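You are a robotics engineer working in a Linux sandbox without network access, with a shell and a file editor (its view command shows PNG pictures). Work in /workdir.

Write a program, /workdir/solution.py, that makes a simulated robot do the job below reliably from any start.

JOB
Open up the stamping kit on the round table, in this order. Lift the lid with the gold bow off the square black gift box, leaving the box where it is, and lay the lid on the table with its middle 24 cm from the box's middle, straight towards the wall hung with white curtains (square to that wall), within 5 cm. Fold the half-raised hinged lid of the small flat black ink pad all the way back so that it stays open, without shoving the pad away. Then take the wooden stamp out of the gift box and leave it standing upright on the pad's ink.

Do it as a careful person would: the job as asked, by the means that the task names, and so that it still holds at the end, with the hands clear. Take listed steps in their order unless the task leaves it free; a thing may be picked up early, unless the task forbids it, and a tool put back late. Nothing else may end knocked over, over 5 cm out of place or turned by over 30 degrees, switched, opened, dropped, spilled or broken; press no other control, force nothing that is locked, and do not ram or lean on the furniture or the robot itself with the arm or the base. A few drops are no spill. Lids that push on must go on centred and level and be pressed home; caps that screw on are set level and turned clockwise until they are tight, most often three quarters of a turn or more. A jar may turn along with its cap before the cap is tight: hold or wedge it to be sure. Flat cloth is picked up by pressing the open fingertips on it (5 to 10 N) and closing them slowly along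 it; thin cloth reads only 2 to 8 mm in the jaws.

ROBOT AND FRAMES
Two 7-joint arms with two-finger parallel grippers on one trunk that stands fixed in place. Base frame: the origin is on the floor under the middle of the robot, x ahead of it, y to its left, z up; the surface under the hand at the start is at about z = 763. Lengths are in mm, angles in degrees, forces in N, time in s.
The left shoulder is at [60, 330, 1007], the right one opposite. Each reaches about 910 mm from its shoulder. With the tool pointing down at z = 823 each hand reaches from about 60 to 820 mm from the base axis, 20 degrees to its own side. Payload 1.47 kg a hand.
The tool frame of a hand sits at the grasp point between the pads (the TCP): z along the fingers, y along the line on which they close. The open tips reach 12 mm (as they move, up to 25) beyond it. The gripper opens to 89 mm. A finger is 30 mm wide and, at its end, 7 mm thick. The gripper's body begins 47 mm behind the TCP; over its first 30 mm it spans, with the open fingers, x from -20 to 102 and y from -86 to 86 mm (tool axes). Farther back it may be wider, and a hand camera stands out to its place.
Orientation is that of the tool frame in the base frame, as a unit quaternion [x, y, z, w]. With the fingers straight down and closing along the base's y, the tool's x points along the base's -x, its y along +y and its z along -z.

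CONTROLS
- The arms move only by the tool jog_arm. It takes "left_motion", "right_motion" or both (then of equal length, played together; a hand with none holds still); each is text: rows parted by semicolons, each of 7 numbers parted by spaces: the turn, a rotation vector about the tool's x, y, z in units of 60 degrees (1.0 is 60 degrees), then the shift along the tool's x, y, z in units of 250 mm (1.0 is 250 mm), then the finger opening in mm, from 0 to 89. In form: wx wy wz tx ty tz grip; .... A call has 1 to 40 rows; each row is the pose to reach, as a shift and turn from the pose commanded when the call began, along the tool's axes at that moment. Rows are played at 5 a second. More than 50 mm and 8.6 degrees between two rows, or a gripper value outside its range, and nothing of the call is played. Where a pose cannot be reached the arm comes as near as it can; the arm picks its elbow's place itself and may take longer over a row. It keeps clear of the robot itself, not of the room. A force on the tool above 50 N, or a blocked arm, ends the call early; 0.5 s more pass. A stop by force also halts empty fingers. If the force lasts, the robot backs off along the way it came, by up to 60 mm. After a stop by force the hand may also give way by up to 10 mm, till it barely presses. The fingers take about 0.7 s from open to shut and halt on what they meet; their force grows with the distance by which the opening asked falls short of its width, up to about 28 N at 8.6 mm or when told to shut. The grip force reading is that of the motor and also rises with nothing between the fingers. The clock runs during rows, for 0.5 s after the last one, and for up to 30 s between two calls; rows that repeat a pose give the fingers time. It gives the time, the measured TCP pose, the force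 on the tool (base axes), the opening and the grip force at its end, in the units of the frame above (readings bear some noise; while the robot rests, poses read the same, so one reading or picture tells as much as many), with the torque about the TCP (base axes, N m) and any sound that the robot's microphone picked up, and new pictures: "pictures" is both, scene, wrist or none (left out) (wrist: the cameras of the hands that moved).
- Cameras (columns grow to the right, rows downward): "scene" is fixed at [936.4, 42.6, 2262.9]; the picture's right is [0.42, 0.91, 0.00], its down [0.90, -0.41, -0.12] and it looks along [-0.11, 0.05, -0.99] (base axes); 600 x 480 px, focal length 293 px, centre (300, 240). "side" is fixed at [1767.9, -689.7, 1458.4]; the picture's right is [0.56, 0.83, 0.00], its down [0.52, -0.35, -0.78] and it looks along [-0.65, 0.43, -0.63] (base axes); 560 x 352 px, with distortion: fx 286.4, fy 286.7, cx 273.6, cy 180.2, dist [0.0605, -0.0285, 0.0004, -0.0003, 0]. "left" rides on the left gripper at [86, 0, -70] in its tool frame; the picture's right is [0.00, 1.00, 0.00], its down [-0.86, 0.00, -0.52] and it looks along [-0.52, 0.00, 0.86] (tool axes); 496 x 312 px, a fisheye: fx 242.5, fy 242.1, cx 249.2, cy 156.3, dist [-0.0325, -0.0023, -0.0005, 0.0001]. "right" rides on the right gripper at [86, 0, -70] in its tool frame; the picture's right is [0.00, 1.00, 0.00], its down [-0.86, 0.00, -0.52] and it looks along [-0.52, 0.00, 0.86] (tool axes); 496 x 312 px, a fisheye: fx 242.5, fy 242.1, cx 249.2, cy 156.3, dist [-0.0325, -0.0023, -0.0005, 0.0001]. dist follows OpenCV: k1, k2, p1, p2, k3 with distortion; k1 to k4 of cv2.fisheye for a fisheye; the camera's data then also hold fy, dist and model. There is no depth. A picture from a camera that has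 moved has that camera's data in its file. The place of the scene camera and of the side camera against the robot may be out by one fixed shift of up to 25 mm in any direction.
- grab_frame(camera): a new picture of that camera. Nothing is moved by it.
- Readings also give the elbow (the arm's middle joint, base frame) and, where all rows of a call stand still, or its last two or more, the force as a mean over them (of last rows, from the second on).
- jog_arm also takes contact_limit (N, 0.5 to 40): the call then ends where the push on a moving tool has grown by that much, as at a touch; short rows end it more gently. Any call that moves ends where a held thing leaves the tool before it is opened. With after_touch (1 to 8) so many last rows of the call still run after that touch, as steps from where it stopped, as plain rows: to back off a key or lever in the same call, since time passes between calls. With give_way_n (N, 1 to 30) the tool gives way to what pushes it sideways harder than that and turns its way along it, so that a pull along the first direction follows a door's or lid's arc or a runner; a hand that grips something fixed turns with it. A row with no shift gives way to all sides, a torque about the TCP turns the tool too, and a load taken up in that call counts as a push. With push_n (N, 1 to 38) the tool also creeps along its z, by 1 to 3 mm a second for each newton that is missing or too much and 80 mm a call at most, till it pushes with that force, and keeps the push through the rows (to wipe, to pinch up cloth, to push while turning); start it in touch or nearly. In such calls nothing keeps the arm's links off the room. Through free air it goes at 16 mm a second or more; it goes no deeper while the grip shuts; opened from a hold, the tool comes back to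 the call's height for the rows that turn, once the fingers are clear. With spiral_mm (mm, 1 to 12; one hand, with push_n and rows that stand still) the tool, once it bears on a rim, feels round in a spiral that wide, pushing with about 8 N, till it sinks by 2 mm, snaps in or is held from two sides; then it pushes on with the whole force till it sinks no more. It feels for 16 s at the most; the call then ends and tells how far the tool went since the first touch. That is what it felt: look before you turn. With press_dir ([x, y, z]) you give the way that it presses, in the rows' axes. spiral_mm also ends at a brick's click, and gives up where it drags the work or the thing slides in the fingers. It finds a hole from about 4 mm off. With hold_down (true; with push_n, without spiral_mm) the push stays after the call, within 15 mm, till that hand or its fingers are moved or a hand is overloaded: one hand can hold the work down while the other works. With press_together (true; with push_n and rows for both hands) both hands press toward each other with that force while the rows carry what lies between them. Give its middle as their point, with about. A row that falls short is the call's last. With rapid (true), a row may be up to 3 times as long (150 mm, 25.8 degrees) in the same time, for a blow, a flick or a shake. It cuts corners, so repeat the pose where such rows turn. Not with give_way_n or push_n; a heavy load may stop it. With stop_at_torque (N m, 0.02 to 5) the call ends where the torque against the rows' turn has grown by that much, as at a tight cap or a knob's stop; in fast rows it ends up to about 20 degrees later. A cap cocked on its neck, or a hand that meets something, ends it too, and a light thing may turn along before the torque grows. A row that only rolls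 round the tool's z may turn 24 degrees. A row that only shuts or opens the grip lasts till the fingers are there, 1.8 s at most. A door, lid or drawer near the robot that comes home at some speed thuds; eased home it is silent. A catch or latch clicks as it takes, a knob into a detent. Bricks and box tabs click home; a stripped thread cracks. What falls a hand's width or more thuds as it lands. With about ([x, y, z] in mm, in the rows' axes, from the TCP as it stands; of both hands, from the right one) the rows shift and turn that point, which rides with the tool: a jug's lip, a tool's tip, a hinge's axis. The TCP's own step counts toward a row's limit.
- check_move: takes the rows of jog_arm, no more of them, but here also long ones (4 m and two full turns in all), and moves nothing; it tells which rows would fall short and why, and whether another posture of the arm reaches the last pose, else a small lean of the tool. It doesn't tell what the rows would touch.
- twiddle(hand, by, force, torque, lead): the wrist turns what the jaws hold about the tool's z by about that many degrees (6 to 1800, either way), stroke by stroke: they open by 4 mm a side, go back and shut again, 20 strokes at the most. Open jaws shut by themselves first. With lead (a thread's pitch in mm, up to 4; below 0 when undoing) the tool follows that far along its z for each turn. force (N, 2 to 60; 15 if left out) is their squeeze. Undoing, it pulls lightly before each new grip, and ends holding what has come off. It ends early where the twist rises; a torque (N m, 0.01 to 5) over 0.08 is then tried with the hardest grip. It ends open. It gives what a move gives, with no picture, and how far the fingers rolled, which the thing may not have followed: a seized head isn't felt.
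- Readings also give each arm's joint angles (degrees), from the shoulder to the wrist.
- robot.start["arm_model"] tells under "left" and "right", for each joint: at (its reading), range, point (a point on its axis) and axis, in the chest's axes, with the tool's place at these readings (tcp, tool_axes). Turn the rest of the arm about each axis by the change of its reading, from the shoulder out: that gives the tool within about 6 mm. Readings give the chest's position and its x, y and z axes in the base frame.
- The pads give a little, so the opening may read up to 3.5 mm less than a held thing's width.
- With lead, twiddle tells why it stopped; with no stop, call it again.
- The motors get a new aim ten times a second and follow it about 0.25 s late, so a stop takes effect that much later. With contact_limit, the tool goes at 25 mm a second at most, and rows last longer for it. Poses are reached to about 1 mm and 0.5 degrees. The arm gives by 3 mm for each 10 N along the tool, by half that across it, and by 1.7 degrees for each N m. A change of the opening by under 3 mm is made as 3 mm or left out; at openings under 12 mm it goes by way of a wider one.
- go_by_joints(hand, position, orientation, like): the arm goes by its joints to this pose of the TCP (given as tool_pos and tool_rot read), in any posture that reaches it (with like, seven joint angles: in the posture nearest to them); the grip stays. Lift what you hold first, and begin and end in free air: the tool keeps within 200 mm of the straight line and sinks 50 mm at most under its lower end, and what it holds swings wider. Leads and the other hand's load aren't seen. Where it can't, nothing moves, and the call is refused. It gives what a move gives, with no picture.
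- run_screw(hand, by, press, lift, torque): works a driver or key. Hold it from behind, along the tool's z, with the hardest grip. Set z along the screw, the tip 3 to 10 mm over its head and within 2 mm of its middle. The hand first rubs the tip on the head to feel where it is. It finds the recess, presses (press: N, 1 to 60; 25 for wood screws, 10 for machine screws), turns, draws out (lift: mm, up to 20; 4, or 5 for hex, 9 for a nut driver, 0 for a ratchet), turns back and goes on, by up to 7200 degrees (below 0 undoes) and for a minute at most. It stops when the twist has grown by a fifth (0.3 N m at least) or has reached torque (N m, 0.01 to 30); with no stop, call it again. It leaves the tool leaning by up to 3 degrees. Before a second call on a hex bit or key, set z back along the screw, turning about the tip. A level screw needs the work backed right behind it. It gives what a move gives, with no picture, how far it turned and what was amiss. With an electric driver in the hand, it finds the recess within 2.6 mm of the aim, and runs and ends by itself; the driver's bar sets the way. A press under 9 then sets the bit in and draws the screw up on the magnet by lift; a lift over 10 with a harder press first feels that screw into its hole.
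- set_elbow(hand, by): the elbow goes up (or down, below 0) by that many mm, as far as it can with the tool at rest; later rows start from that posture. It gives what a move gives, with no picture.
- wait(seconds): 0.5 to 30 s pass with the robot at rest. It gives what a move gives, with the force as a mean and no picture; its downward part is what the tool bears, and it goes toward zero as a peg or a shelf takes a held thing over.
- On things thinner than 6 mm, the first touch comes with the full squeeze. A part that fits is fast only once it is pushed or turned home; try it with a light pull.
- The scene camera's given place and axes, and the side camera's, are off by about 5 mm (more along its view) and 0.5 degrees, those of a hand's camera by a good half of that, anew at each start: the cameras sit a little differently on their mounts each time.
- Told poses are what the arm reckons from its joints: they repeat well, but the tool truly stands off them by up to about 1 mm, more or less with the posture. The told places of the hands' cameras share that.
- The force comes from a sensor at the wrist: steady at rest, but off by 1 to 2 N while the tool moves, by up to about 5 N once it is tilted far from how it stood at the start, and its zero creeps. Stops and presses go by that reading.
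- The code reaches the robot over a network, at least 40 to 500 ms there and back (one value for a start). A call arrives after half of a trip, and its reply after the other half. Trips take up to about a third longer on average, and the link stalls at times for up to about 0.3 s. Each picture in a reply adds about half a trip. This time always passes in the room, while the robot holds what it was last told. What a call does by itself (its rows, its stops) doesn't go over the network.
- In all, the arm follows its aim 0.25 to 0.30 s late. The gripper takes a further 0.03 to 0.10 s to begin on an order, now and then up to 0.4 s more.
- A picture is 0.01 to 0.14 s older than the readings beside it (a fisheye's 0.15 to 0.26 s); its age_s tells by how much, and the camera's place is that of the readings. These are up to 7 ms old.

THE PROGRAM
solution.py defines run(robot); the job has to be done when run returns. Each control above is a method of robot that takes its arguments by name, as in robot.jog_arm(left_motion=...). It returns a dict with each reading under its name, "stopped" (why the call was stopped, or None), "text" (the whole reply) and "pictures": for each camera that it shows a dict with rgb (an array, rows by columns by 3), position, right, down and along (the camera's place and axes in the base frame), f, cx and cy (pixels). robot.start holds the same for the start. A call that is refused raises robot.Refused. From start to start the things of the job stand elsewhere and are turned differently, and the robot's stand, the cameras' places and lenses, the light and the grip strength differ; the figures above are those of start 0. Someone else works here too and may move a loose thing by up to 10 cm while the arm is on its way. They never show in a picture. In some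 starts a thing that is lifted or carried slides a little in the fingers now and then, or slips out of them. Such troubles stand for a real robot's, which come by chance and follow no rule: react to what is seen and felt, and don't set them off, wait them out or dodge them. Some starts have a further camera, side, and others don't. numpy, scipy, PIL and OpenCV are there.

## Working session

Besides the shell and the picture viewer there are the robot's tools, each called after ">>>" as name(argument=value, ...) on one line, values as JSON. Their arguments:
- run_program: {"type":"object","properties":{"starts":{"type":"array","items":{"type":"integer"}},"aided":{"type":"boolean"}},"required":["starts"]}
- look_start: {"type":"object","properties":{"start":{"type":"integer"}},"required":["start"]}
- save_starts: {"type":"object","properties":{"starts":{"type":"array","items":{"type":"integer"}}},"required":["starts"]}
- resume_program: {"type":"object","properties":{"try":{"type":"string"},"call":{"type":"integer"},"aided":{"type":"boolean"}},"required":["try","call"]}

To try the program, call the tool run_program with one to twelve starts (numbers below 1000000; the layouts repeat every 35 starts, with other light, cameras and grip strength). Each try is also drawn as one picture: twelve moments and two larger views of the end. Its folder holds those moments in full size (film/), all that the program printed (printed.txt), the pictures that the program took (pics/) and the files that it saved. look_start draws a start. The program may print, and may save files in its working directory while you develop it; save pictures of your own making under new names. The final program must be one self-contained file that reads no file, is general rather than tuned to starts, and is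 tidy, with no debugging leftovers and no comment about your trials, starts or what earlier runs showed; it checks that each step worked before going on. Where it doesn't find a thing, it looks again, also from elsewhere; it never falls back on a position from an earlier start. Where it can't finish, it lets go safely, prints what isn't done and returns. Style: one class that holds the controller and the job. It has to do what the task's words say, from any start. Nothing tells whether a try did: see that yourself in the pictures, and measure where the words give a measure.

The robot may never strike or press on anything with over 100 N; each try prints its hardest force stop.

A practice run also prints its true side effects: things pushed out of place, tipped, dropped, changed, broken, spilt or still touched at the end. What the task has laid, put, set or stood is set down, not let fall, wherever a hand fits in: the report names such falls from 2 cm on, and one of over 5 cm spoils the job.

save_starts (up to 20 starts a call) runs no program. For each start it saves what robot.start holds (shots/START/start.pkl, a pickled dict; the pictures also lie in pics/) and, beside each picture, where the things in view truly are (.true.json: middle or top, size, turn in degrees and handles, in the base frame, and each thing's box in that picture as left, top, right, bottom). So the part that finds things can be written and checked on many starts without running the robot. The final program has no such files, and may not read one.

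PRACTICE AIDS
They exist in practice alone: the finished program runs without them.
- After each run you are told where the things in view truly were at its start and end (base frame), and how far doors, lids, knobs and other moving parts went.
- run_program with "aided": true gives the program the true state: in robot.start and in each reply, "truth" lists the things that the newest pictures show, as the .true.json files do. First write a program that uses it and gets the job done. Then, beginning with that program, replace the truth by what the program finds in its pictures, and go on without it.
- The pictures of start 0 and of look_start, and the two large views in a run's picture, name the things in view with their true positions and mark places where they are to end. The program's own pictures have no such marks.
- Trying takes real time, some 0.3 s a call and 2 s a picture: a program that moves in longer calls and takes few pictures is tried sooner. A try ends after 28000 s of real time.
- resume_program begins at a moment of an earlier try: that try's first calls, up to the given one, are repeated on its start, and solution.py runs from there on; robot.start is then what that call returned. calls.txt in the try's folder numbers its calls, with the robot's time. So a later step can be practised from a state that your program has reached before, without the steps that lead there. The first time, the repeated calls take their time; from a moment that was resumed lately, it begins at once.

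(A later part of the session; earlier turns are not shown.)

>>> run_program(starts=[40,41,42,43,44,45,46,47], aided=true)

```text
start 40: the program ran to its end; ended at 184 s after 96 calls; force stops 0; side effects: none; picture: runs/015_start40/film.png
truly, at the start (base frame, mm): box lid middle [520.0, 120.0, 860.0], turned -90.0 degrees; far round table top [1051.0, 118.0, 763.0], turned -90.0 degrees; ink pad lid middle [666.0, -93.0, 813.0], turned to 70.0 degrees (shut 0.0, open 178.0); ink pad top [680.0, -124.0, 776.0], turned 23.0 degrees; gift box middle [520.0, 120.0, 811.0], turned -90.0 degrees; ink pad middle [680.0, -124.0, 771.0], turned 23.0 degrees
truly, at the end (base frame, mm): box lid middle [762.0, 121.0, 789.0], turned 2.0 degrees; far round table top [1051.0, 118.0, 763.0], turned -90.0 degrees; ink pad lid middle [650.0, -55.0, 766.0], turned to 178.0 degrees (shut 0.0, open 178.0); rubber stamp middle [682.0, -126.0, 815.0], turned 22.0 degrees; ink pad top [679.0, -124.0, 776.0], turned 23.0 degrees; gift box middle [520.0, 120.0, 811.0], turned -90.0 degrees
truly, parts that move: ink pad lid turns from 0 (shut) to 178 (open) degrees: 70 at the start, 70 to 178 on the way, 178 at the end; pointed stand chandelier turns from -35 (shut) to 35 (open) degrees: 0 at the start, 0 to 0 on the way, 0 at the end
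[33s] TEST DROP lid 0.42 [617.6 122.2 941.9]
[36s] TROUBLE the lid slipped out of the fingers
[36s] DO lay_lid 2
[36s] SURVEY lid
[47s] #11 EXAMINE lid True [639.8 114.4 851.4  45.8  33.9  31.    0. ] truth [636.0, 115.0, 847.0] -62.0 44

start 41: the program ran to its end; ended at 271 s after 136 calls; force stops 0; side effects: none; picture: runs/015_start41/film.png
truly, at the start (base frame, mm): box lid middle [520.0, 120.0, 860.0], turned -90.0 degrees; far round table top [1051.0, 118.0, 763.0], turned -90.0 degrees; ink pad lid middle [638.0, -274.0, 813.0], turned to 70.0 degrees (shut 0.0, open 178.0); ink pad top [612.0, -295.0, 776.0], turned -52.0 degrees; gift box middle [520.0, 120.0, 811.0], turned -90.0 degrees; ink pad middle [612.0, -295.0, 771.0], turned -52.0 degrees
truly, at the end (base frame, mm): box lid middle [751.0, 118.0, 789.0], turned -59.0 degrees; far round table top [1051.0, 118.0, 763.0], turned -90.0 degrees; ink pad lid middle [671.0, -249.0, 766.0], turned to 178.0 degrees (shut 0.0, open 178.0); rubber stamp middle [610.0, -295.0, 815.0], turned -57.0 degrees; ink pad top [612.0, -295.0, 776.0], turned -52.0 degrees; ink pad middle [612.0, -295.0, 771.0], turned -52.0 degrees; gift box middle [519.0, 120.0, 811.0], turned -89.0 degrees
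truly, parts that move: ink pad lid turns from 0 (shut) to 178 (open) degrees: 70 at the start, 70 to 178 on the way, 178 at the end; pointed stand chandelier turns from -35 (shut) to 35 (open) degrees: 0 at the start, 0 to 0 on the way, 0 at the end
[28s] TEST DROP lid 0.36 [605.3 122.4 941.9]
[32s] TROUBLE the lid slipped out of the fingers
[32s] DO lay_lid 2
[32s] SURVEY lid
[43s] #10 EXAMINE lid True [664.3 112.2 791.    6.1   0.    0.    0. ] truth [663.0, 113.0, 789.0] -84.0 0 
[153s] stopped: stopped in row 11 (right hand): the held thing left the tool; the comm [([586.5, -179.2, 868.8], 0.0)]
[153s] TROUBLE the stamp slipped out of the fingers
[153s] DO stand_stamp 2
[153s] SURVEY stamp
[166s] #24 EXAMINE stamp True [ 582.5 -153.3  825.   116.6    0.     0.     0. ] truth [581.0, -154.0, 801.0] -63.0 0 
[195s] stopped: stopped in row 6 (right hand): the held thing left the tool; the comma [([597.1, -220.5, 869.5], 0.0)]
[195s] TROUBLE the stamp slipped out of the fingers
[195s] DO stand_stamp 3
[195s] SURVEY stamp
[208s] #30 EXAMINE stamp True [ 589.7 -189.2  825.   118.4    0.     0.     0. ] truth [588.0, -189.0, 801.0] -61.0 0

start 42: the program ran to its end; ended at 121 s after 71 calls; force stops 0; side effects: none; picture: runs/015_start42/film.png
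truly, at the start (base frame, mm): box lid middle [570.0, 70.0, 860.0], turned -90.0 degrees; far round table top [1101.0, 68.0, 763.0], turned -90.0 degrees; ink pad lid middle [585.0, -136.0, 813.0], turned to 70.0 degrees (shut 0.0, open 178.0); ink pad top [612.0, -114.0, 776.0], turned 130.0 degrees; ink pad middle [612.0, -114.0, 771.0], turned 130.0 degrees; gift box middle [570.0, 70.0, 811.0], turned -90.0 degrees
truly, at the end (base frame, mm): box lid middle [701.0, 112.0, 831.0], turned -73.0 degrees; far round table top [1101.0, 68.0, 763.0], turned -90.0 degrees; ink pad lid middle [554.0, -162.0, 766.0], turned to 178.0 degrees (shut 0.0, open 178.0); rubber stamp middle [612.0, -113.0, 815.0], turned -51.0 degrees; ink pad top [611.0, -114.0, 776.0], turned 130.0 degrees
truly, parts that move: ink pad lid turns from 0 (shut) to 178 (open) degrees: 70 at the start, 70 to 178 on the way, 178 at the end
[26s] TEST DROP lid 0.17 [608.7  77.6 942.1]
[29s] TROUBLE the lid slipped out of the fingers
[29s] DO lay_lid 2
[29s] SURVEY lid
[40s] #10 EXAMINE lid True [702.7 113.1 831.9  17.4  45.    0.    0. ] truth [701.0, 112.0, 831.0] -73.0 45 
[40s] TROUBLE no hand can get there safely
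[40s] DO lay_lid 3
[45s] TROUBLE no hand can get there safely
[45s] DO lay_lid 4
[46s] TROUBLE no hand can get there safely
[46s] DO lay_lid 5
[48s] TROUBLE no hand can get there safely
[48s] DO lay_lid 6
[49s] TROUBLE no hand can get there safely
Not done: laying the lid (no hand can get there safely).

start 43: the program ran to its end; ended at 573 s after 349 calls; force stops 0; side effects: gift box lid was dropped, not set down; box lid was let fall 7 cm into its place; picture: runs/015_start43/film.png
truly, at the start (base frame, mm): box lid middle [520.0, 120.0, 860.0], turned -90.0 degrees; far round table top [1051.0, 118.0, 763.0], turned -90.0 degrees; ink pad lid middle [646.0, 3.0, 813.0], turned to 70.0 degrees (shut 0.0, open 178.0); ink pad top [658.0, -29.0, 776.0], turned 20.0 degrees; gift box middle [520.0, 120.0, 811.0], turned -90.0 degrees; ink pad middle [658.0, -29.0, 771.0], turned 20.0 degrees
truly, at the end (base frame, mm): box lid middle [614.0, 139.0, 841.0], turned -72.0 degrees; far round table top [1051.0, 118.0, 763.0], turned -90.0 degrees; ink pad lid middle [631.0, 36.0, 766.0], turned to 178.0 degrees (shut 0.0, open 178.0); rubber stamp middle [663.0, -31.0, 815.0], turned 26.0 degrees; ink pad top [661.0, -32.0, 776.0], turned 23.0 degrees; gift box middle [520.0, 121.0, 811.0], turned -90.0 degrees
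truly, parts that move: ink pad lid turns from 0 (shut) to 178 (open) degrees: 70 at the start, 70 to 178 on the way, 178 at the end
stay where it is seen
[295s] DO lay_lid 5
[300s] SURVEY lid
[306s] #82 EXAMINE lid True [617.6 138.9 842.9  27.2  47.3  12.6   0. ] truth [614.0, 138.0, 841.0] -72.0 48 
[314s] #84 spot lid 0.76 False [618.7 137.9 842.9  26.8  47.3  12.6   0. ] q0.64 truth [614.0, 138.0, 841.0] -72.0 48 
[314s] SURVEY lid
[325s] #87 EXAMINE lid True [617.4 138.4 843.   27.5  47.4  12.7   0. ] truth [614.0, 138.0, 841.0] -72.0 48 
[333s] #89 spot lid 0.76 False [618.5 137.7 843.   26.4  47.4  12.7   0. ] q0.64 truth [614.0, 138.0, 841.0] -72.0 48 
[333s] SURVEY lid
[344s] #92 EXAMINE lid True [616.9 138.9 844.1  28.1  47.6  14.2   0. ] truth [614.0, 138.0, 841.0] -72.0 48 
[351s] #94 spot lid 0.76 False [619.1 138.2 844.1  26.4  47.6  14.2   0. ] q0.63 truth [614.0, 138.0, 841.0] -72.0 48 
[351s] SURVEY lid
[363s] #97 EXAMINE lid True [617.1 138.6 844.3  28.5  46.8  14.7   0. ] truth [614.0, 138.0, 841.0] -72.0 48 
[370s] #99 spot lid 0.76 False [619.4 137.8 844.3  27.   46.8  14.7   0. ] q0.64 truth [614.0, 138.0, 841.0] -72.0 48 
[370s] SURVEY lid
[381s] #102 EXAMINE lid True [617.1 139.  843.9  28.   47.8  13.8   0. ] truth [614.0, 138.0, 841.0] -72.0 48 
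[381s] TROUBLE the lid does not stay where it is seen
[381s] DO lay_lid 6
[386s] SURVEY lid
[392s] #106 EXAMINE lid True [617.2 138.7 843.1  27.3  47.4  12.9   0. ] truth [614.0, 138.0, 841.0] -72.0 48 
[400s] #108 spot lid 0.76 False [618.3 138.2 843.1  26.2  47.4  12.9   0. ] q0.63 truth [614.0, 138.0, 841.0] -72.0 48 
[400s] SURVEY lid
[411s] #111 EXAMINE lid True [617.1 138.5 843.6  27.7  47.5  13.5   0. ] truth [614.0, 138.0, 841.0] -72.0 48 
[419s] #113 spot lid 0.76 False [618.  138.3 843.6  26.8  47.5  13.5   0. ] q0.64 truth [614.0, 138.0, 841.0] -72.0 48 
[419s] SURVEY lid
[430s] #116 EXAMINE lid True [617.  138.7 843.1  27.6  47.2  12.9   0. ] truth [614.0, 138.0, 841.0] -72.0 48 
[437s] #118 spot lid 0.76 False [618.1 137.9 843.1  26.7  47.2  12.9   0. ] q0.63 truth [614.0, 138.0, 841.0] -72.0 48 
[437s] SURVEY lid
[449s] #121 EXAMINE lid True [617.3 138.5 843.6  27.6  47.3  13.6   0. ] truth [614.0, 138.0, 841.0] -72.0 48 
[456s] #123 spot lid 0.76 False [619.  137.7 843.6  26.8  47.3  13.6   0. ] q0.64 truth [614.0, 138.0, 841.0] -72.0 48 
[456s] SURVEY lid
[467s] #126 EXAMINE lid True [616.9 138.4 843.2  27.3  47.3  13.1   0. ] truth [614.0, 138.0, 841.0] -72.0 48 
[467s] TROUBLE the lid does not stay where it is seen
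[497s] DO fold_pad 2
Not done: laying the lid (the lid does not stay where it is seen).

start 44: the program ran to its end; ended at 844 s after 362 calls; force stops 0; side effects: none; picture: runs/015_start44/film.png
truly, at the start (base frame, mm): box lid middle [520.0, 170.0, 860.0], turned -90.0 degrees; far round table top [1051.0, 168.0, 763.0], turned -90.0 degrees; ink pad lid middle [563.0, -278.0, 813.0], turned to 70.0 degrees (shut 0.0, open 178.0); ink pad top [563.0, -244.0, 776.0], turned -179.0 degrees; gift box middle [520.0, 170.0, 811.0], turned -90.0 degrees; ink pad middle [563.0, -244.0, 771.0], turned -179.0 degrees
truly, at the end (base frame, mm): box lid middle [592.0, 175.0, 852.0], turned -63.0 degrees; far round table top [1051.0, 168.0, 763.0], turned -90.0 degrees; ink pad lid middle [563.0, -319.0, 766.0], turned to 178.0 degrees (shut 0.0, open 178.0); rubber stamp middle [520.0, 170.0, 805.0], turned -45.0 degrees; ink pad top [563.0, -244.0, 776.0], turned -179.0 degrees; ink pad middle [563.0, -244.0, 771.0], turned -179.0 degrees; gift box middle [520.0, 170.0, 811.0], turned -90.0 degrees
truly, parts that move: ink pad lid turns from 0 (shut) to 178 (open) degrees: 70 at the start, 70 to 178 on the way, 178 at the end; pointed stand chandelier turns from -35 (shut) to 35 (open) degrees: 0 at the start, 0 to 0 on the way, 0 at the end
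alse [233.6   7.8 990.4 -41.1   0.   45.    0. ] q0.18 truth [592.0, 175.0, 852.0] -63.0 51 
[243s] SURVEY lid
[253s] #45 EXAMINE lid True [ 200.6   -3.4 1011.   206.3    0.    45.     0. ] truth [592.0, 175.0, 852.0] -63.0 51 
[260s] #46 spot lid 0.76 False [ 200.6   -3.4 1011.   206.3    0.    45.     0. ] q0.47 truth [592.0, 175.0, 852.0] -63.0 51 
[260s] SURVEY lid
[276s] #50 EXAMINE lid True [226.7   6.7 991.  239.8  45.    0.    0. ] truth [592.0, 175.0, 852.0] -63.0 51 
[292s] left hand out of reach, approached as far as the arm can: row 7 (row 7: the arm would meet the robot's body; short by 11.0 mm and 5.0 degrees)
[292s] TROUBLE the left hand did not get through: out of reach
[292s] DO lay_lid 6
[298s] SURVEY lid
[317s] #56 EXAMINE lid True [229.5   7.2 990.5 -39.3   0.   45.    0. ] truth [592.0, 175.0, 852.0] -63.0 51 
[327s] #57 spot lid 0.76 False [229.5   7.2 990.5 -39.3   0.   45.    0. ] q0.20 truth [592.0, 175.0, 852.0] -63.0 51 
[327s] SURVEY lid
[336s] #60 EXAMINE lid True [ 189.7   -6.6 1004.1  121.5   45.     0.     0. ] truth [592.0, 175.0, 852.0] -63.0 51 
[347s] left hand out of reach, approached as far as the arm can: row 20 (row 20: the arm would meet the robot's body; short by 12.0 mm and 8.0 degrees)
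[347s] TROUBLE the left hand did not get through: out of reach
[384s] SURVEY stamp
[443s] #76 EXAMINE stamp False None truth [520.0, 170.0, 805.0] -45.0 0 
[460s] #80 EXAMINE stamp False None truth [520.0, 170.0, 805.0] -45.0 0 
[460s] TROUBLE the stamp is nowhere to be seen
[460s] DO stand_stamp 2
[466s] SURVEY stamp
[525s] #92 EXAMINE stamp False None truth [520.0, 170.0, 805.0] -45.0 0 
[532s] TROUBLE the stamp is nowhere to be seen
[532s] DO stand_stamp 3
[540s] SURVEY stamp
[601s] #106 EXAMINE stamp False None truth [520.0, 170.0, 805.0] -45.0 0 
[608s] TROUBLE the stamp is nowhere to be seen
[608s] DO stand_stamp 4
[616s] SURVEY stamp
[674s] #120 EXAMINE stamp False None truth [520.0, 170.0, 805.0] -45.0 0 
[682s] TROUBLE the stamp is nowhere to be seen
[682s] DO stand_stamp 5
[689s] SURVEY stamp
[749s] #134 EXAMINE stamp False None truth [520.0, 170.0, 805.0] -45.0 0 
[756s] TROUBLE the stamp is nowhere to be seen
[756s] DO stand_stamp 6
[762s] SURVEY stamp
[825s] #148 EXAMINE stamp False None truth [520.0, 170.0, 805.0] -45.0 0 
[832s] TROUBLE the stamp is nowhere to be seen
Not done: laying the lid (the left hand did not get through: out of reach).
Not done: standing the stamp on the ink (the stamp is nowhere to be seen).

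start 45: the program ran to its end; ended at 122 s after 75 calls; force stops 0; side effects: gift box lid was dropped, not set down; box lid was let fall 6 cm into its place; picture: runs/015_start45/film.png
truly, at the start (base frame, mm): box lid middle [570.0, 70.0, 860.0], turned -90.0 degrees; far round table top [1101.0, 68.0, 763.0], turned -90.0 degrees; ink pad lid middle [762.0, -171.0, 813.0], turned to 70.0 degrees (shut 0.0, open 178.0); ink pad top [771.0, -138.0, 776.0], turned 164.0 degrees; gift box middle [570.0, 70.0, 811.0], turned -90.0 degrees
truly, at the end (base frame, mm): box lid middle [675.0, 106.0, 831.0], turned -70.0 degrees; far round table top [1101.0, 68.0, 763.0], turned -90.0 degrees; ink pad lid middle [751.0, -211.0, 766.0], turned to 178.0 degrees (shut 0.0, open 178.0); rubber stamp middle [771.0, -139.0, 815.0], turned -16.0 degrees; ink pad top [771.0, -139.0, 776.0], turned 164.0 degrees
truly, parts that move: ink pad lid turns from 0 (shut) to 178 (open) degrees: 70 at the start, 70 to 178 on the way, 178 at the end
[31s] TEST DROP lid 0.32 [642.4  74.2 942.1]
[34s] TROUBLE the lid slipped out of the fingers
[34s] DO lay_lid 2
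[34s] SURVEY lid
[44s] #11 EXAMINE lid True [678.3 107.3 831.9  19.9  45.    0.    0. ] truth [675.0, 106.0, 831.0] -70.0 46 
[44s] TROUBLE no hand can get there safely
[44s] DO lay_lid 3
[49s] TROUBLE no hand can get there safely
[49s] DO lay_lid 4
[50s] TROUBLE no hand can get there safely
[50s] DO lay_lid 5
[51s] TROUBLE no hand can get there safely
[51s] DO lay_lid 6
[53s] TROUBLE no hand can get there safely
Not done: laying the lid (no hand can get there safely).

start 46: the program ran to its end; ended at 161 s after 91 calls; force stops 0; side effects: none; picture: runs/015_start46/film.png
truly, at the start (base frame, mm): box lid middle [520.0, 170.0, 860.0], turned -90.0 degrees; far round table top [1051.0, 168.0, 763.0], turned -90.0 degrees; ink pad lid middle [599.0, -114.0, 813.0], turned to 70.0 degrees (shut 0.0, open 178.0); ink pad top [600.0, -148.0, 776.0], turned 1.0 degrees; gift box middle [520.0, 170.0, 811.0], turned -90.0 degrees; ink pad middle [600.0, -148.0, 771.0], turned 1.0 degrees
truly, at the end (base frame, mm): box lid middle [759.0, 170.0, 789.0], turned -179.0 degrees; far round table top [1051.0, 168.0, 763.0], turned -90.0 degrees; ink pad lid middle [598.0, -73.0, 766.0], turned to 178.0 degrees (shut 0.0, open 178.0); rubber stamp middle [601.0, -147.0, 815.0], turned 1.0 degrees; ink pad top [600.0, -148.0, 776.0], turned 1.0 degrees; gift box middle [520.0, 170.0, 811.0], turned -90.0 degrees
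truly, parts that move: ink pad lid turns from 0 (shut) to 178 (open) degrees: 70 at the start, 70 to 178 on the way, 178 at the end; pointed stand chandelier turns from -35 (shut) to 35 (open) degrees: 0 at the start, 0 to 0 on the way, 0 at the end
[23s] TEST DROP lid 0.04 [527.8 172.6 941.4]
[26s] TROUBLE the lid slipped out of the fingers
[26s] DO lay_lid 2
[26s] SURVEY lid
[36s] #10 EXAMINE lid True [548.  178.6 881.6  -0.9  14.3 -12.7   0. ] truth [546.0, 178.0, 881.0] -88.0 18

start 47: the program ran to its end; ended at 168 s after 91 calls; force stops 0; side effects: none; picture: runs/015_start47/film.png
truly, at the start (base frame, mm): box lid middle [520.0, 120.0, 860.0], turned -90.0 degrees; far round table top [1051.0, 118.0, 763.0], turned -90.0 degrees; ink pad lid middle [607.0, -171.0, 813.0], turned to 70.0 degrees (shut 0.0, open 178.0); ink pad top [641.0, -170.0, 776.0], turned 92.0 degrees; gift box middle [520.0, 120.0, 811.0], turned -90.0 degrees; ink pad middle [641.0, -170.0, 771.0], turned 92.0 degrees
truly, at the end (base frame, mm): box lid middle [759.0, 119.0, 789.0], turned 1.0 degrees; far round table top [1051.0, 118.0, 763.0], turned -90.0 degrees; ink pad lid middle [566.0, -173.0, 766.0], turned to 178.0 degrees (shut 0.0, open 178.0); rubber stamp middle [637.0, -174.0, 815.0], turned -93.0 degrees; ink pad top [641.0, -170.0, 776.0], turned 92.0 degrees; gift box middle [519.0, 120.0, 811.0], turned -89.0 degrees
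truly, parts that move: ink pad lid turns from 0 (shut) to 178 (open) degrees: 70 at the start, 70 to 178 on the way, 178 at the end; pointed stand chandelier turns from -35 (shut) to 35 (open) degrees: 0 at the start, 0 to 0 on the way, 0 at the end
[25s] TEST DROP lid 0.06 [532.8 122.8 941.9]
[28s] TROUBLE the lid slipped out of the fingers
[28s] DO lay_lid 2
[28s] SURVEY lid
[39s] #10 EXAMINE lid True [546.2 121.  885.2   5.3   0.    0.    0. ] truth [545.0, 121.0, 886.0] -84.0 0
```

```bash
cd /workdir && wc -l src/*.py && cat mk.sh && cat src/a_head.py src/a_init.py src/b_geo.py
```

```text
   50 src/a_head.py
   16 src/a_init.py
  137 src/b_geo.py
  226 src/c_vis.py
  272 src/d_arm.py
   98 src/dev.py
  404 src/e_job.py
 1203 total
cd /workdir; cat src/a_head.py src/a_init.py src/b_geo.py src/c_vis.py src/d_arm.py src/e_job.py > core.py
if [ "$1" = final ]; then cp core.py solution.py; else cat core.py src/dev.py > solution.py; fi
python3 -c "import solution"
"""Open the stamping kit: lay the gift box's lid aside, fold the ink pad open, stand the stamp on it.

Things are found by fitting their outlines to the cameras' pictures. A thing's state is
[x, y, z, yaw, pitch, roll, hinge] in the base frame (mm, degrees); poses are 4 x 4 matrices.
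"""
import itertools

import cv2
import numpy as np
from scipy.optimize import minimize
from scipy.spatial.transform import Rotation

HANDS = ("left", "right")
X, Y, Z, YAW, PITCH, ROLL, HINGE = range(7)
UP = np.array([0.0, 0.0, 1.0])

# The workplace. The robot's stand faces the curtained wall across the table.
TABLE = 763.0
TO_CURTAINS = np.array([1.0, 0.0])
WORK_AREA = [(x, y) for x in (400, 580, 760) for y in (-360, -180, 0, 180, 360)]
LOOKOUTS = [(560, -60), (560, 200), (560, -300), (760, -100), (760, 200), (400, -100), (400, 200)]

# The kit. The origin of the box and of the pad is the middle of the foot, that of the lid the
# middle of its top face, that of the stamp the middle of its knob. The pad's x points to its hinge.
BOX_HALF, BOX_HEIGHT, BOX_WALL, BOX_FLOOR = 65.5, 97.0, 3.0, 4.0
LID_HALF, LID_HEIGHT, LID_ON_BOX = 69.5, 28.0, 99.0
BOW_YAW, BOW_HEIGHT, BOW_WIDTH = 98.5, 24.0, 18.0
PAD_HALF, PAD_HINGE, PAD_LID = (35.0, 54.0), (37.3, 0.0, 12.0), 72.5
INK_HALF, INK_HEIGHT = (29.0, 48.0), 13.0
HALF_RAISED, RAISED, TIPPED, FOLDED_BACK = 70.0, 90.0, 118.0, 178.0  # once tipped, the pad's lid falls open
STAMP_HALF, STAMP_BLOCK, KNOB_HEIGHT, KNOB_RADIUS = (30.5, 14.5), 21.0, 62.0, 13.8
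TOPPLED = 35.0
LID_DISTANCE, LID_TOLERANCE = 240.0, 40.0

# How well an outline has to fit to be certain, to be believed, and to be worth a closer look.
SURE, LIKELY, POSSIBLE = 0.88, 0.76, 0.5

# The first steps by which a fit may change a state.
SLID, DROPPED, TUMBLED = (4, 4, 0, 4, 0, 0, 0), (4, 4, 6, 4, 0, 0, 0), (4, 4, 6, 4, 8, 8, 0)

# The hands.
WIDE, BOW_OPENING, STAMP_OPENING = 89.0, 46.0, 38.0
CRUISE, APPROACH, STEEPEST = 975.0, 55.0, 62.0
ARM_SPAN, HAND_LENGTH, WRIST_OFFSET = 648.0, 247.0, 76.0
ATTEMPTS = 6


class StampingKit:
    """The controller of both arms and the job that they do."""

    def __init__(self, robot):
        self.robot = robot
        self.reading = dict(robot.start)
        self.commanded = {hand: self.measured(hand) for hand in HANDS}
        self.opening = {hand: WIDE for hand in HANDS}
        self.arms = {hand: self.build_arm(robot.start, hand) for hand in HANDS}
        self.parked = set()
        self.shapes = self.build_shapes()
        self.hand_clouds = {}
        self.camera_shift = {hand: np.zeros(3) for hand in HANDS}
        self.always_dark = {}
        self.things = {}
        self.shut = True      # the lid has not been lifted yet
        self.fallen = set()   # things that slipped out and have not been set down since
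        self.trail = []       # places on the way along which something was lost

    # ---------------------------------------------------------------- geometry

    @staticmethod
    def frame(position=(0, 0, 0), yaw=0.0, pitch=0.0, roll=0.0):
        """The pose at a position, turned about z, then its own y, then its own x."""
        cz, cy, cx = np.cos(np.radians([yaw, pitch, roll]))
        sz, sy, sx = np.sin(np.radians([yaw, pitch, roll]))
        return np.array([[cz * cy, cz * sy * sx - sz * cx, cz * sy * cx + sz * sx, position[0]],
                         [sz * cy, sz * sy * sx + cz * cx, sz * sy * cx - cz * sx, position[1]],
                         [-sy, cy * sx, cy * cx, position[2]],
                         [0.0, 0.0, 0.0, 1.0]])

    def tool(self, position, yaw, lean):
        """A tool pose with the camera on the side of yaw and the fingers leaning that way from straight down."""
        return self.frame(position, yaw, -lean, 180.0)

    def pose_of(self, state):
        return self.frame(state[:3], *state[YAW:HINGE])

    @staticmethod
    def state_of(pose):
        yaw, pitch = np.arctan2(pose[1, 0], pose[0, 0]), np.arcsin(np.clip(-pose[2, 0], -1, 1))
        return np.r_[pose[:3, 3], np.degrees([yaw, pitch, np.arctan2(pose[2, 1], pose[2, 2])]), 0.0]

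    @staticmethod
    def tilt(pose):
        """How far a thing's z is off straight up; that of a tool is 180 less its lean."""
        return np.degrees(np.arccos(np.clip(pose[2, 2], -1, 1)))

    def raised(self, pose, by):
        return self.frame(by * UP) @ pose

    def backed(self, pose, by):
        """The pose drawn back along the tool's own axis."""
        return pose @ self.frame(-by * UP)

    @staticmethod
    def apply(pose, points):
        return np.asarray(points, float) @ pose[:3, :3].T + pose[:3, 3]

    @staticmethod
    def gap(first, second):
        """The distance and the angle between two poses."""
        cosine = (np.trace(first[:3, :3].T @ second[:3, :3]) - 1) / 2
        return np.linalg.norm(first[:3, 3] - second[:3, 3]), np.degrees(np.arccos(np.clip(cosine, -1, 1)))

    @staticmethod
    def wrap(angle, period=360.0):
        return (angle + period / 2) % period - period / 2

    @staticmethod
    def cuboid(xs, ys, zs):
        return np.array(list(itertools.product(xs, ys, zs)), float)

    @staticmethod
    def cloud(parts):
        """Points all over some convex parts."""
        points = np.vstack([np.linspace(first, second, 14)
                            for part in parts for first, second in itertools.combinations(part, 2)])
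        return points[np.unique(points // 7, axis=0, return_index=True)[1]]

    @staticmethod
    def tip(width):
        """How far the fingertips reach beyond the TCP at this opening."""
        return np.sqrt(55.0 ** 2 - (width / 2 - 9.0) ** 2) - 29.9

    def finger_parts(self, width, margin=0.0):
        """The fingers' ends, their shanks and their links, in the tool frame."""
        inner, end, m = width / 2, self.tip(width), margin
        links = np.vstack([self.cuboid((-14 - m, 14 + m), (inner - 3 - m, inner + 14 + m), (end - 40 + m,)),
                           self.cuboid((-8 - m, 8 + m), (inner - 12, inner + 50 + m), (end - 66 + m, -80))])
        parts = [self.cuboid((-13.5 - m, 13.5 + m), (inner - m, inner + 6 + m), (end - 20, end + m)),
                 self.cuboid((-14 - m, 14 + m), (inner - m, inner + 12 + m), (end - 55, end - 16 + m)), links]
        return [part * (1, side, 1) for part in parts for side in (-1, 1)]

    def build_shapes(self):
        """The convex parts of each thing, in its own frame; one of four corners is a face, seen from one side."""
        def square(half, zs):
            return self.cuboid((-half, half), (-half, half), zs)

        def walls(outer):
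            wall = self.cuboid((BOX_HALF - BOX_WALL, outer), (-outer, outer), (0, BOX_HEIGHT))
            return [self.apply(self.frame(yaw=turn), wall) for turn in (0, 90, 180, 270)]

        def round_part(*rings):
            return np.array([(r * np.cos(a), r * np.sin(a), z) for r, z in rings for a in circle])

        circle = np.radians(np.arange(0, 360, 22.5))
        loop = np.array([(27 + 21 * np.cos(a), y, 12 + 11 * np.sin(a)) for a in circle for y in (-9, 9)])
        (long, short), (depth, length) = STAMP_HALF, PAD_HALF
        label = self.cuboid((2 - long, long - 2), (-short,), (4.5 - KNOB_HEIGHT, STAMP_BLOCK - 1.5 - KNOB_HEIGHT))
        return {
            "lid": [square(LID_HALF, (-LID_HEIGHT, 0))],
            "bow": [self.cuboid((-LID_HALF, LID_HALF), (-9, 9), (0, 0.5)), square(9, (0, 18))]
                   + [self.apply(self.frame(yaw=BOW_YAW + turn), loop) for turn in (0, 180)],
            "under lid": [square(BOX_HALF, (-LID_ON_BOX, 0))],
            "box": [square(BOX_HALF, (0, BOX_HEIGHT))],
            "opening": [square(BOX_HALF - 1.5, (BOX_HEIGHT,))],
            "lid hull": [square(LID_HALF, (-LID_HEIGHT, 0)), self.cuboid((-17, 17), (-50, 50), (0, BOW_HEIGHT))],
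            "stamp hull": [self.cuboid((-long, long), (-short, short), (-KNOB_HEIGHT, KNOB_RADIUS))],
            "box walls": walls(BOX_HALF),
            "box pit": walls(BOX_HALF + 40),
            "pad": [self.cuboid((-depth, depth), (-length, length), (0, PAD_HINGE[2]))],
            "pad lid": [self.cuboid((-PAD_LID, -2), (-length, length), (3, 10.5))],
            "stamp": [self.cuboid((-long, long), (-short, short), (3 - KNOB_HEIGHT, STAMP_BLOCK - KNOB_HEIGHT)),
                      round_part((7, STAMP_BLOCK - KNOB_HEIGHT), (5.5, -30)),
                      round_part((5.5, -30), (13.2, -5), (KNOB_RADIUS, 2), (11, 9), (5, 13.5))],
            "label": [label, label * (-1, -1, 1)],
            "rubber": [self.cuboid((long - 2, 2 - long), (2 - short, short - 2), (1 - KNOB_HEIGHT,))],
        }

    def placed(self, shape, state):
        """A shape's parts in the base frame."""
        pose = self.pose_of(state)
        if shape == "pad lid":
            pose = pose @ self.frame(PAD_HINGE, pitch=state[HINGE])
        return [self.apply(pose, part) for part in self.shapes[shape]]

    def layers(self, name, state):
        """A thing as (colour, parts) layers in the base frame; a later layer hides an earlier one."""
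        layers = {"lid": [("dark", ["lid"] + ["under lid"] * self.shut), ("gold", ["bow"])],
                  "box": [("dark", ["box"]), ("cream", ["opening"])],
                  "pad": [("dark", ["pad", "pad lid"])],
                  "stamp": [("wood", ["stamp"]), ("label", ["label"]), ("rubber", ["rubber"])]}[name]
        return [(colour, [part for shape in shapes for part in self.placed(shape, state)]) for colour, shapes in layers]

    def body(self, name, state):
        return self.layers(name, state)[0][1]

    def solids(self, name, state):
        """A thing as cuboids in the base frame."""
        return self.placed(name + " hull", state) if name in ("lid", "stamp") else self.body(name, state)

    def middle(self, name, state):
        points = np.vstack(self.solids(name, state))
        return (points.min(axis=0) + points.max(axis=0)) / 2
```

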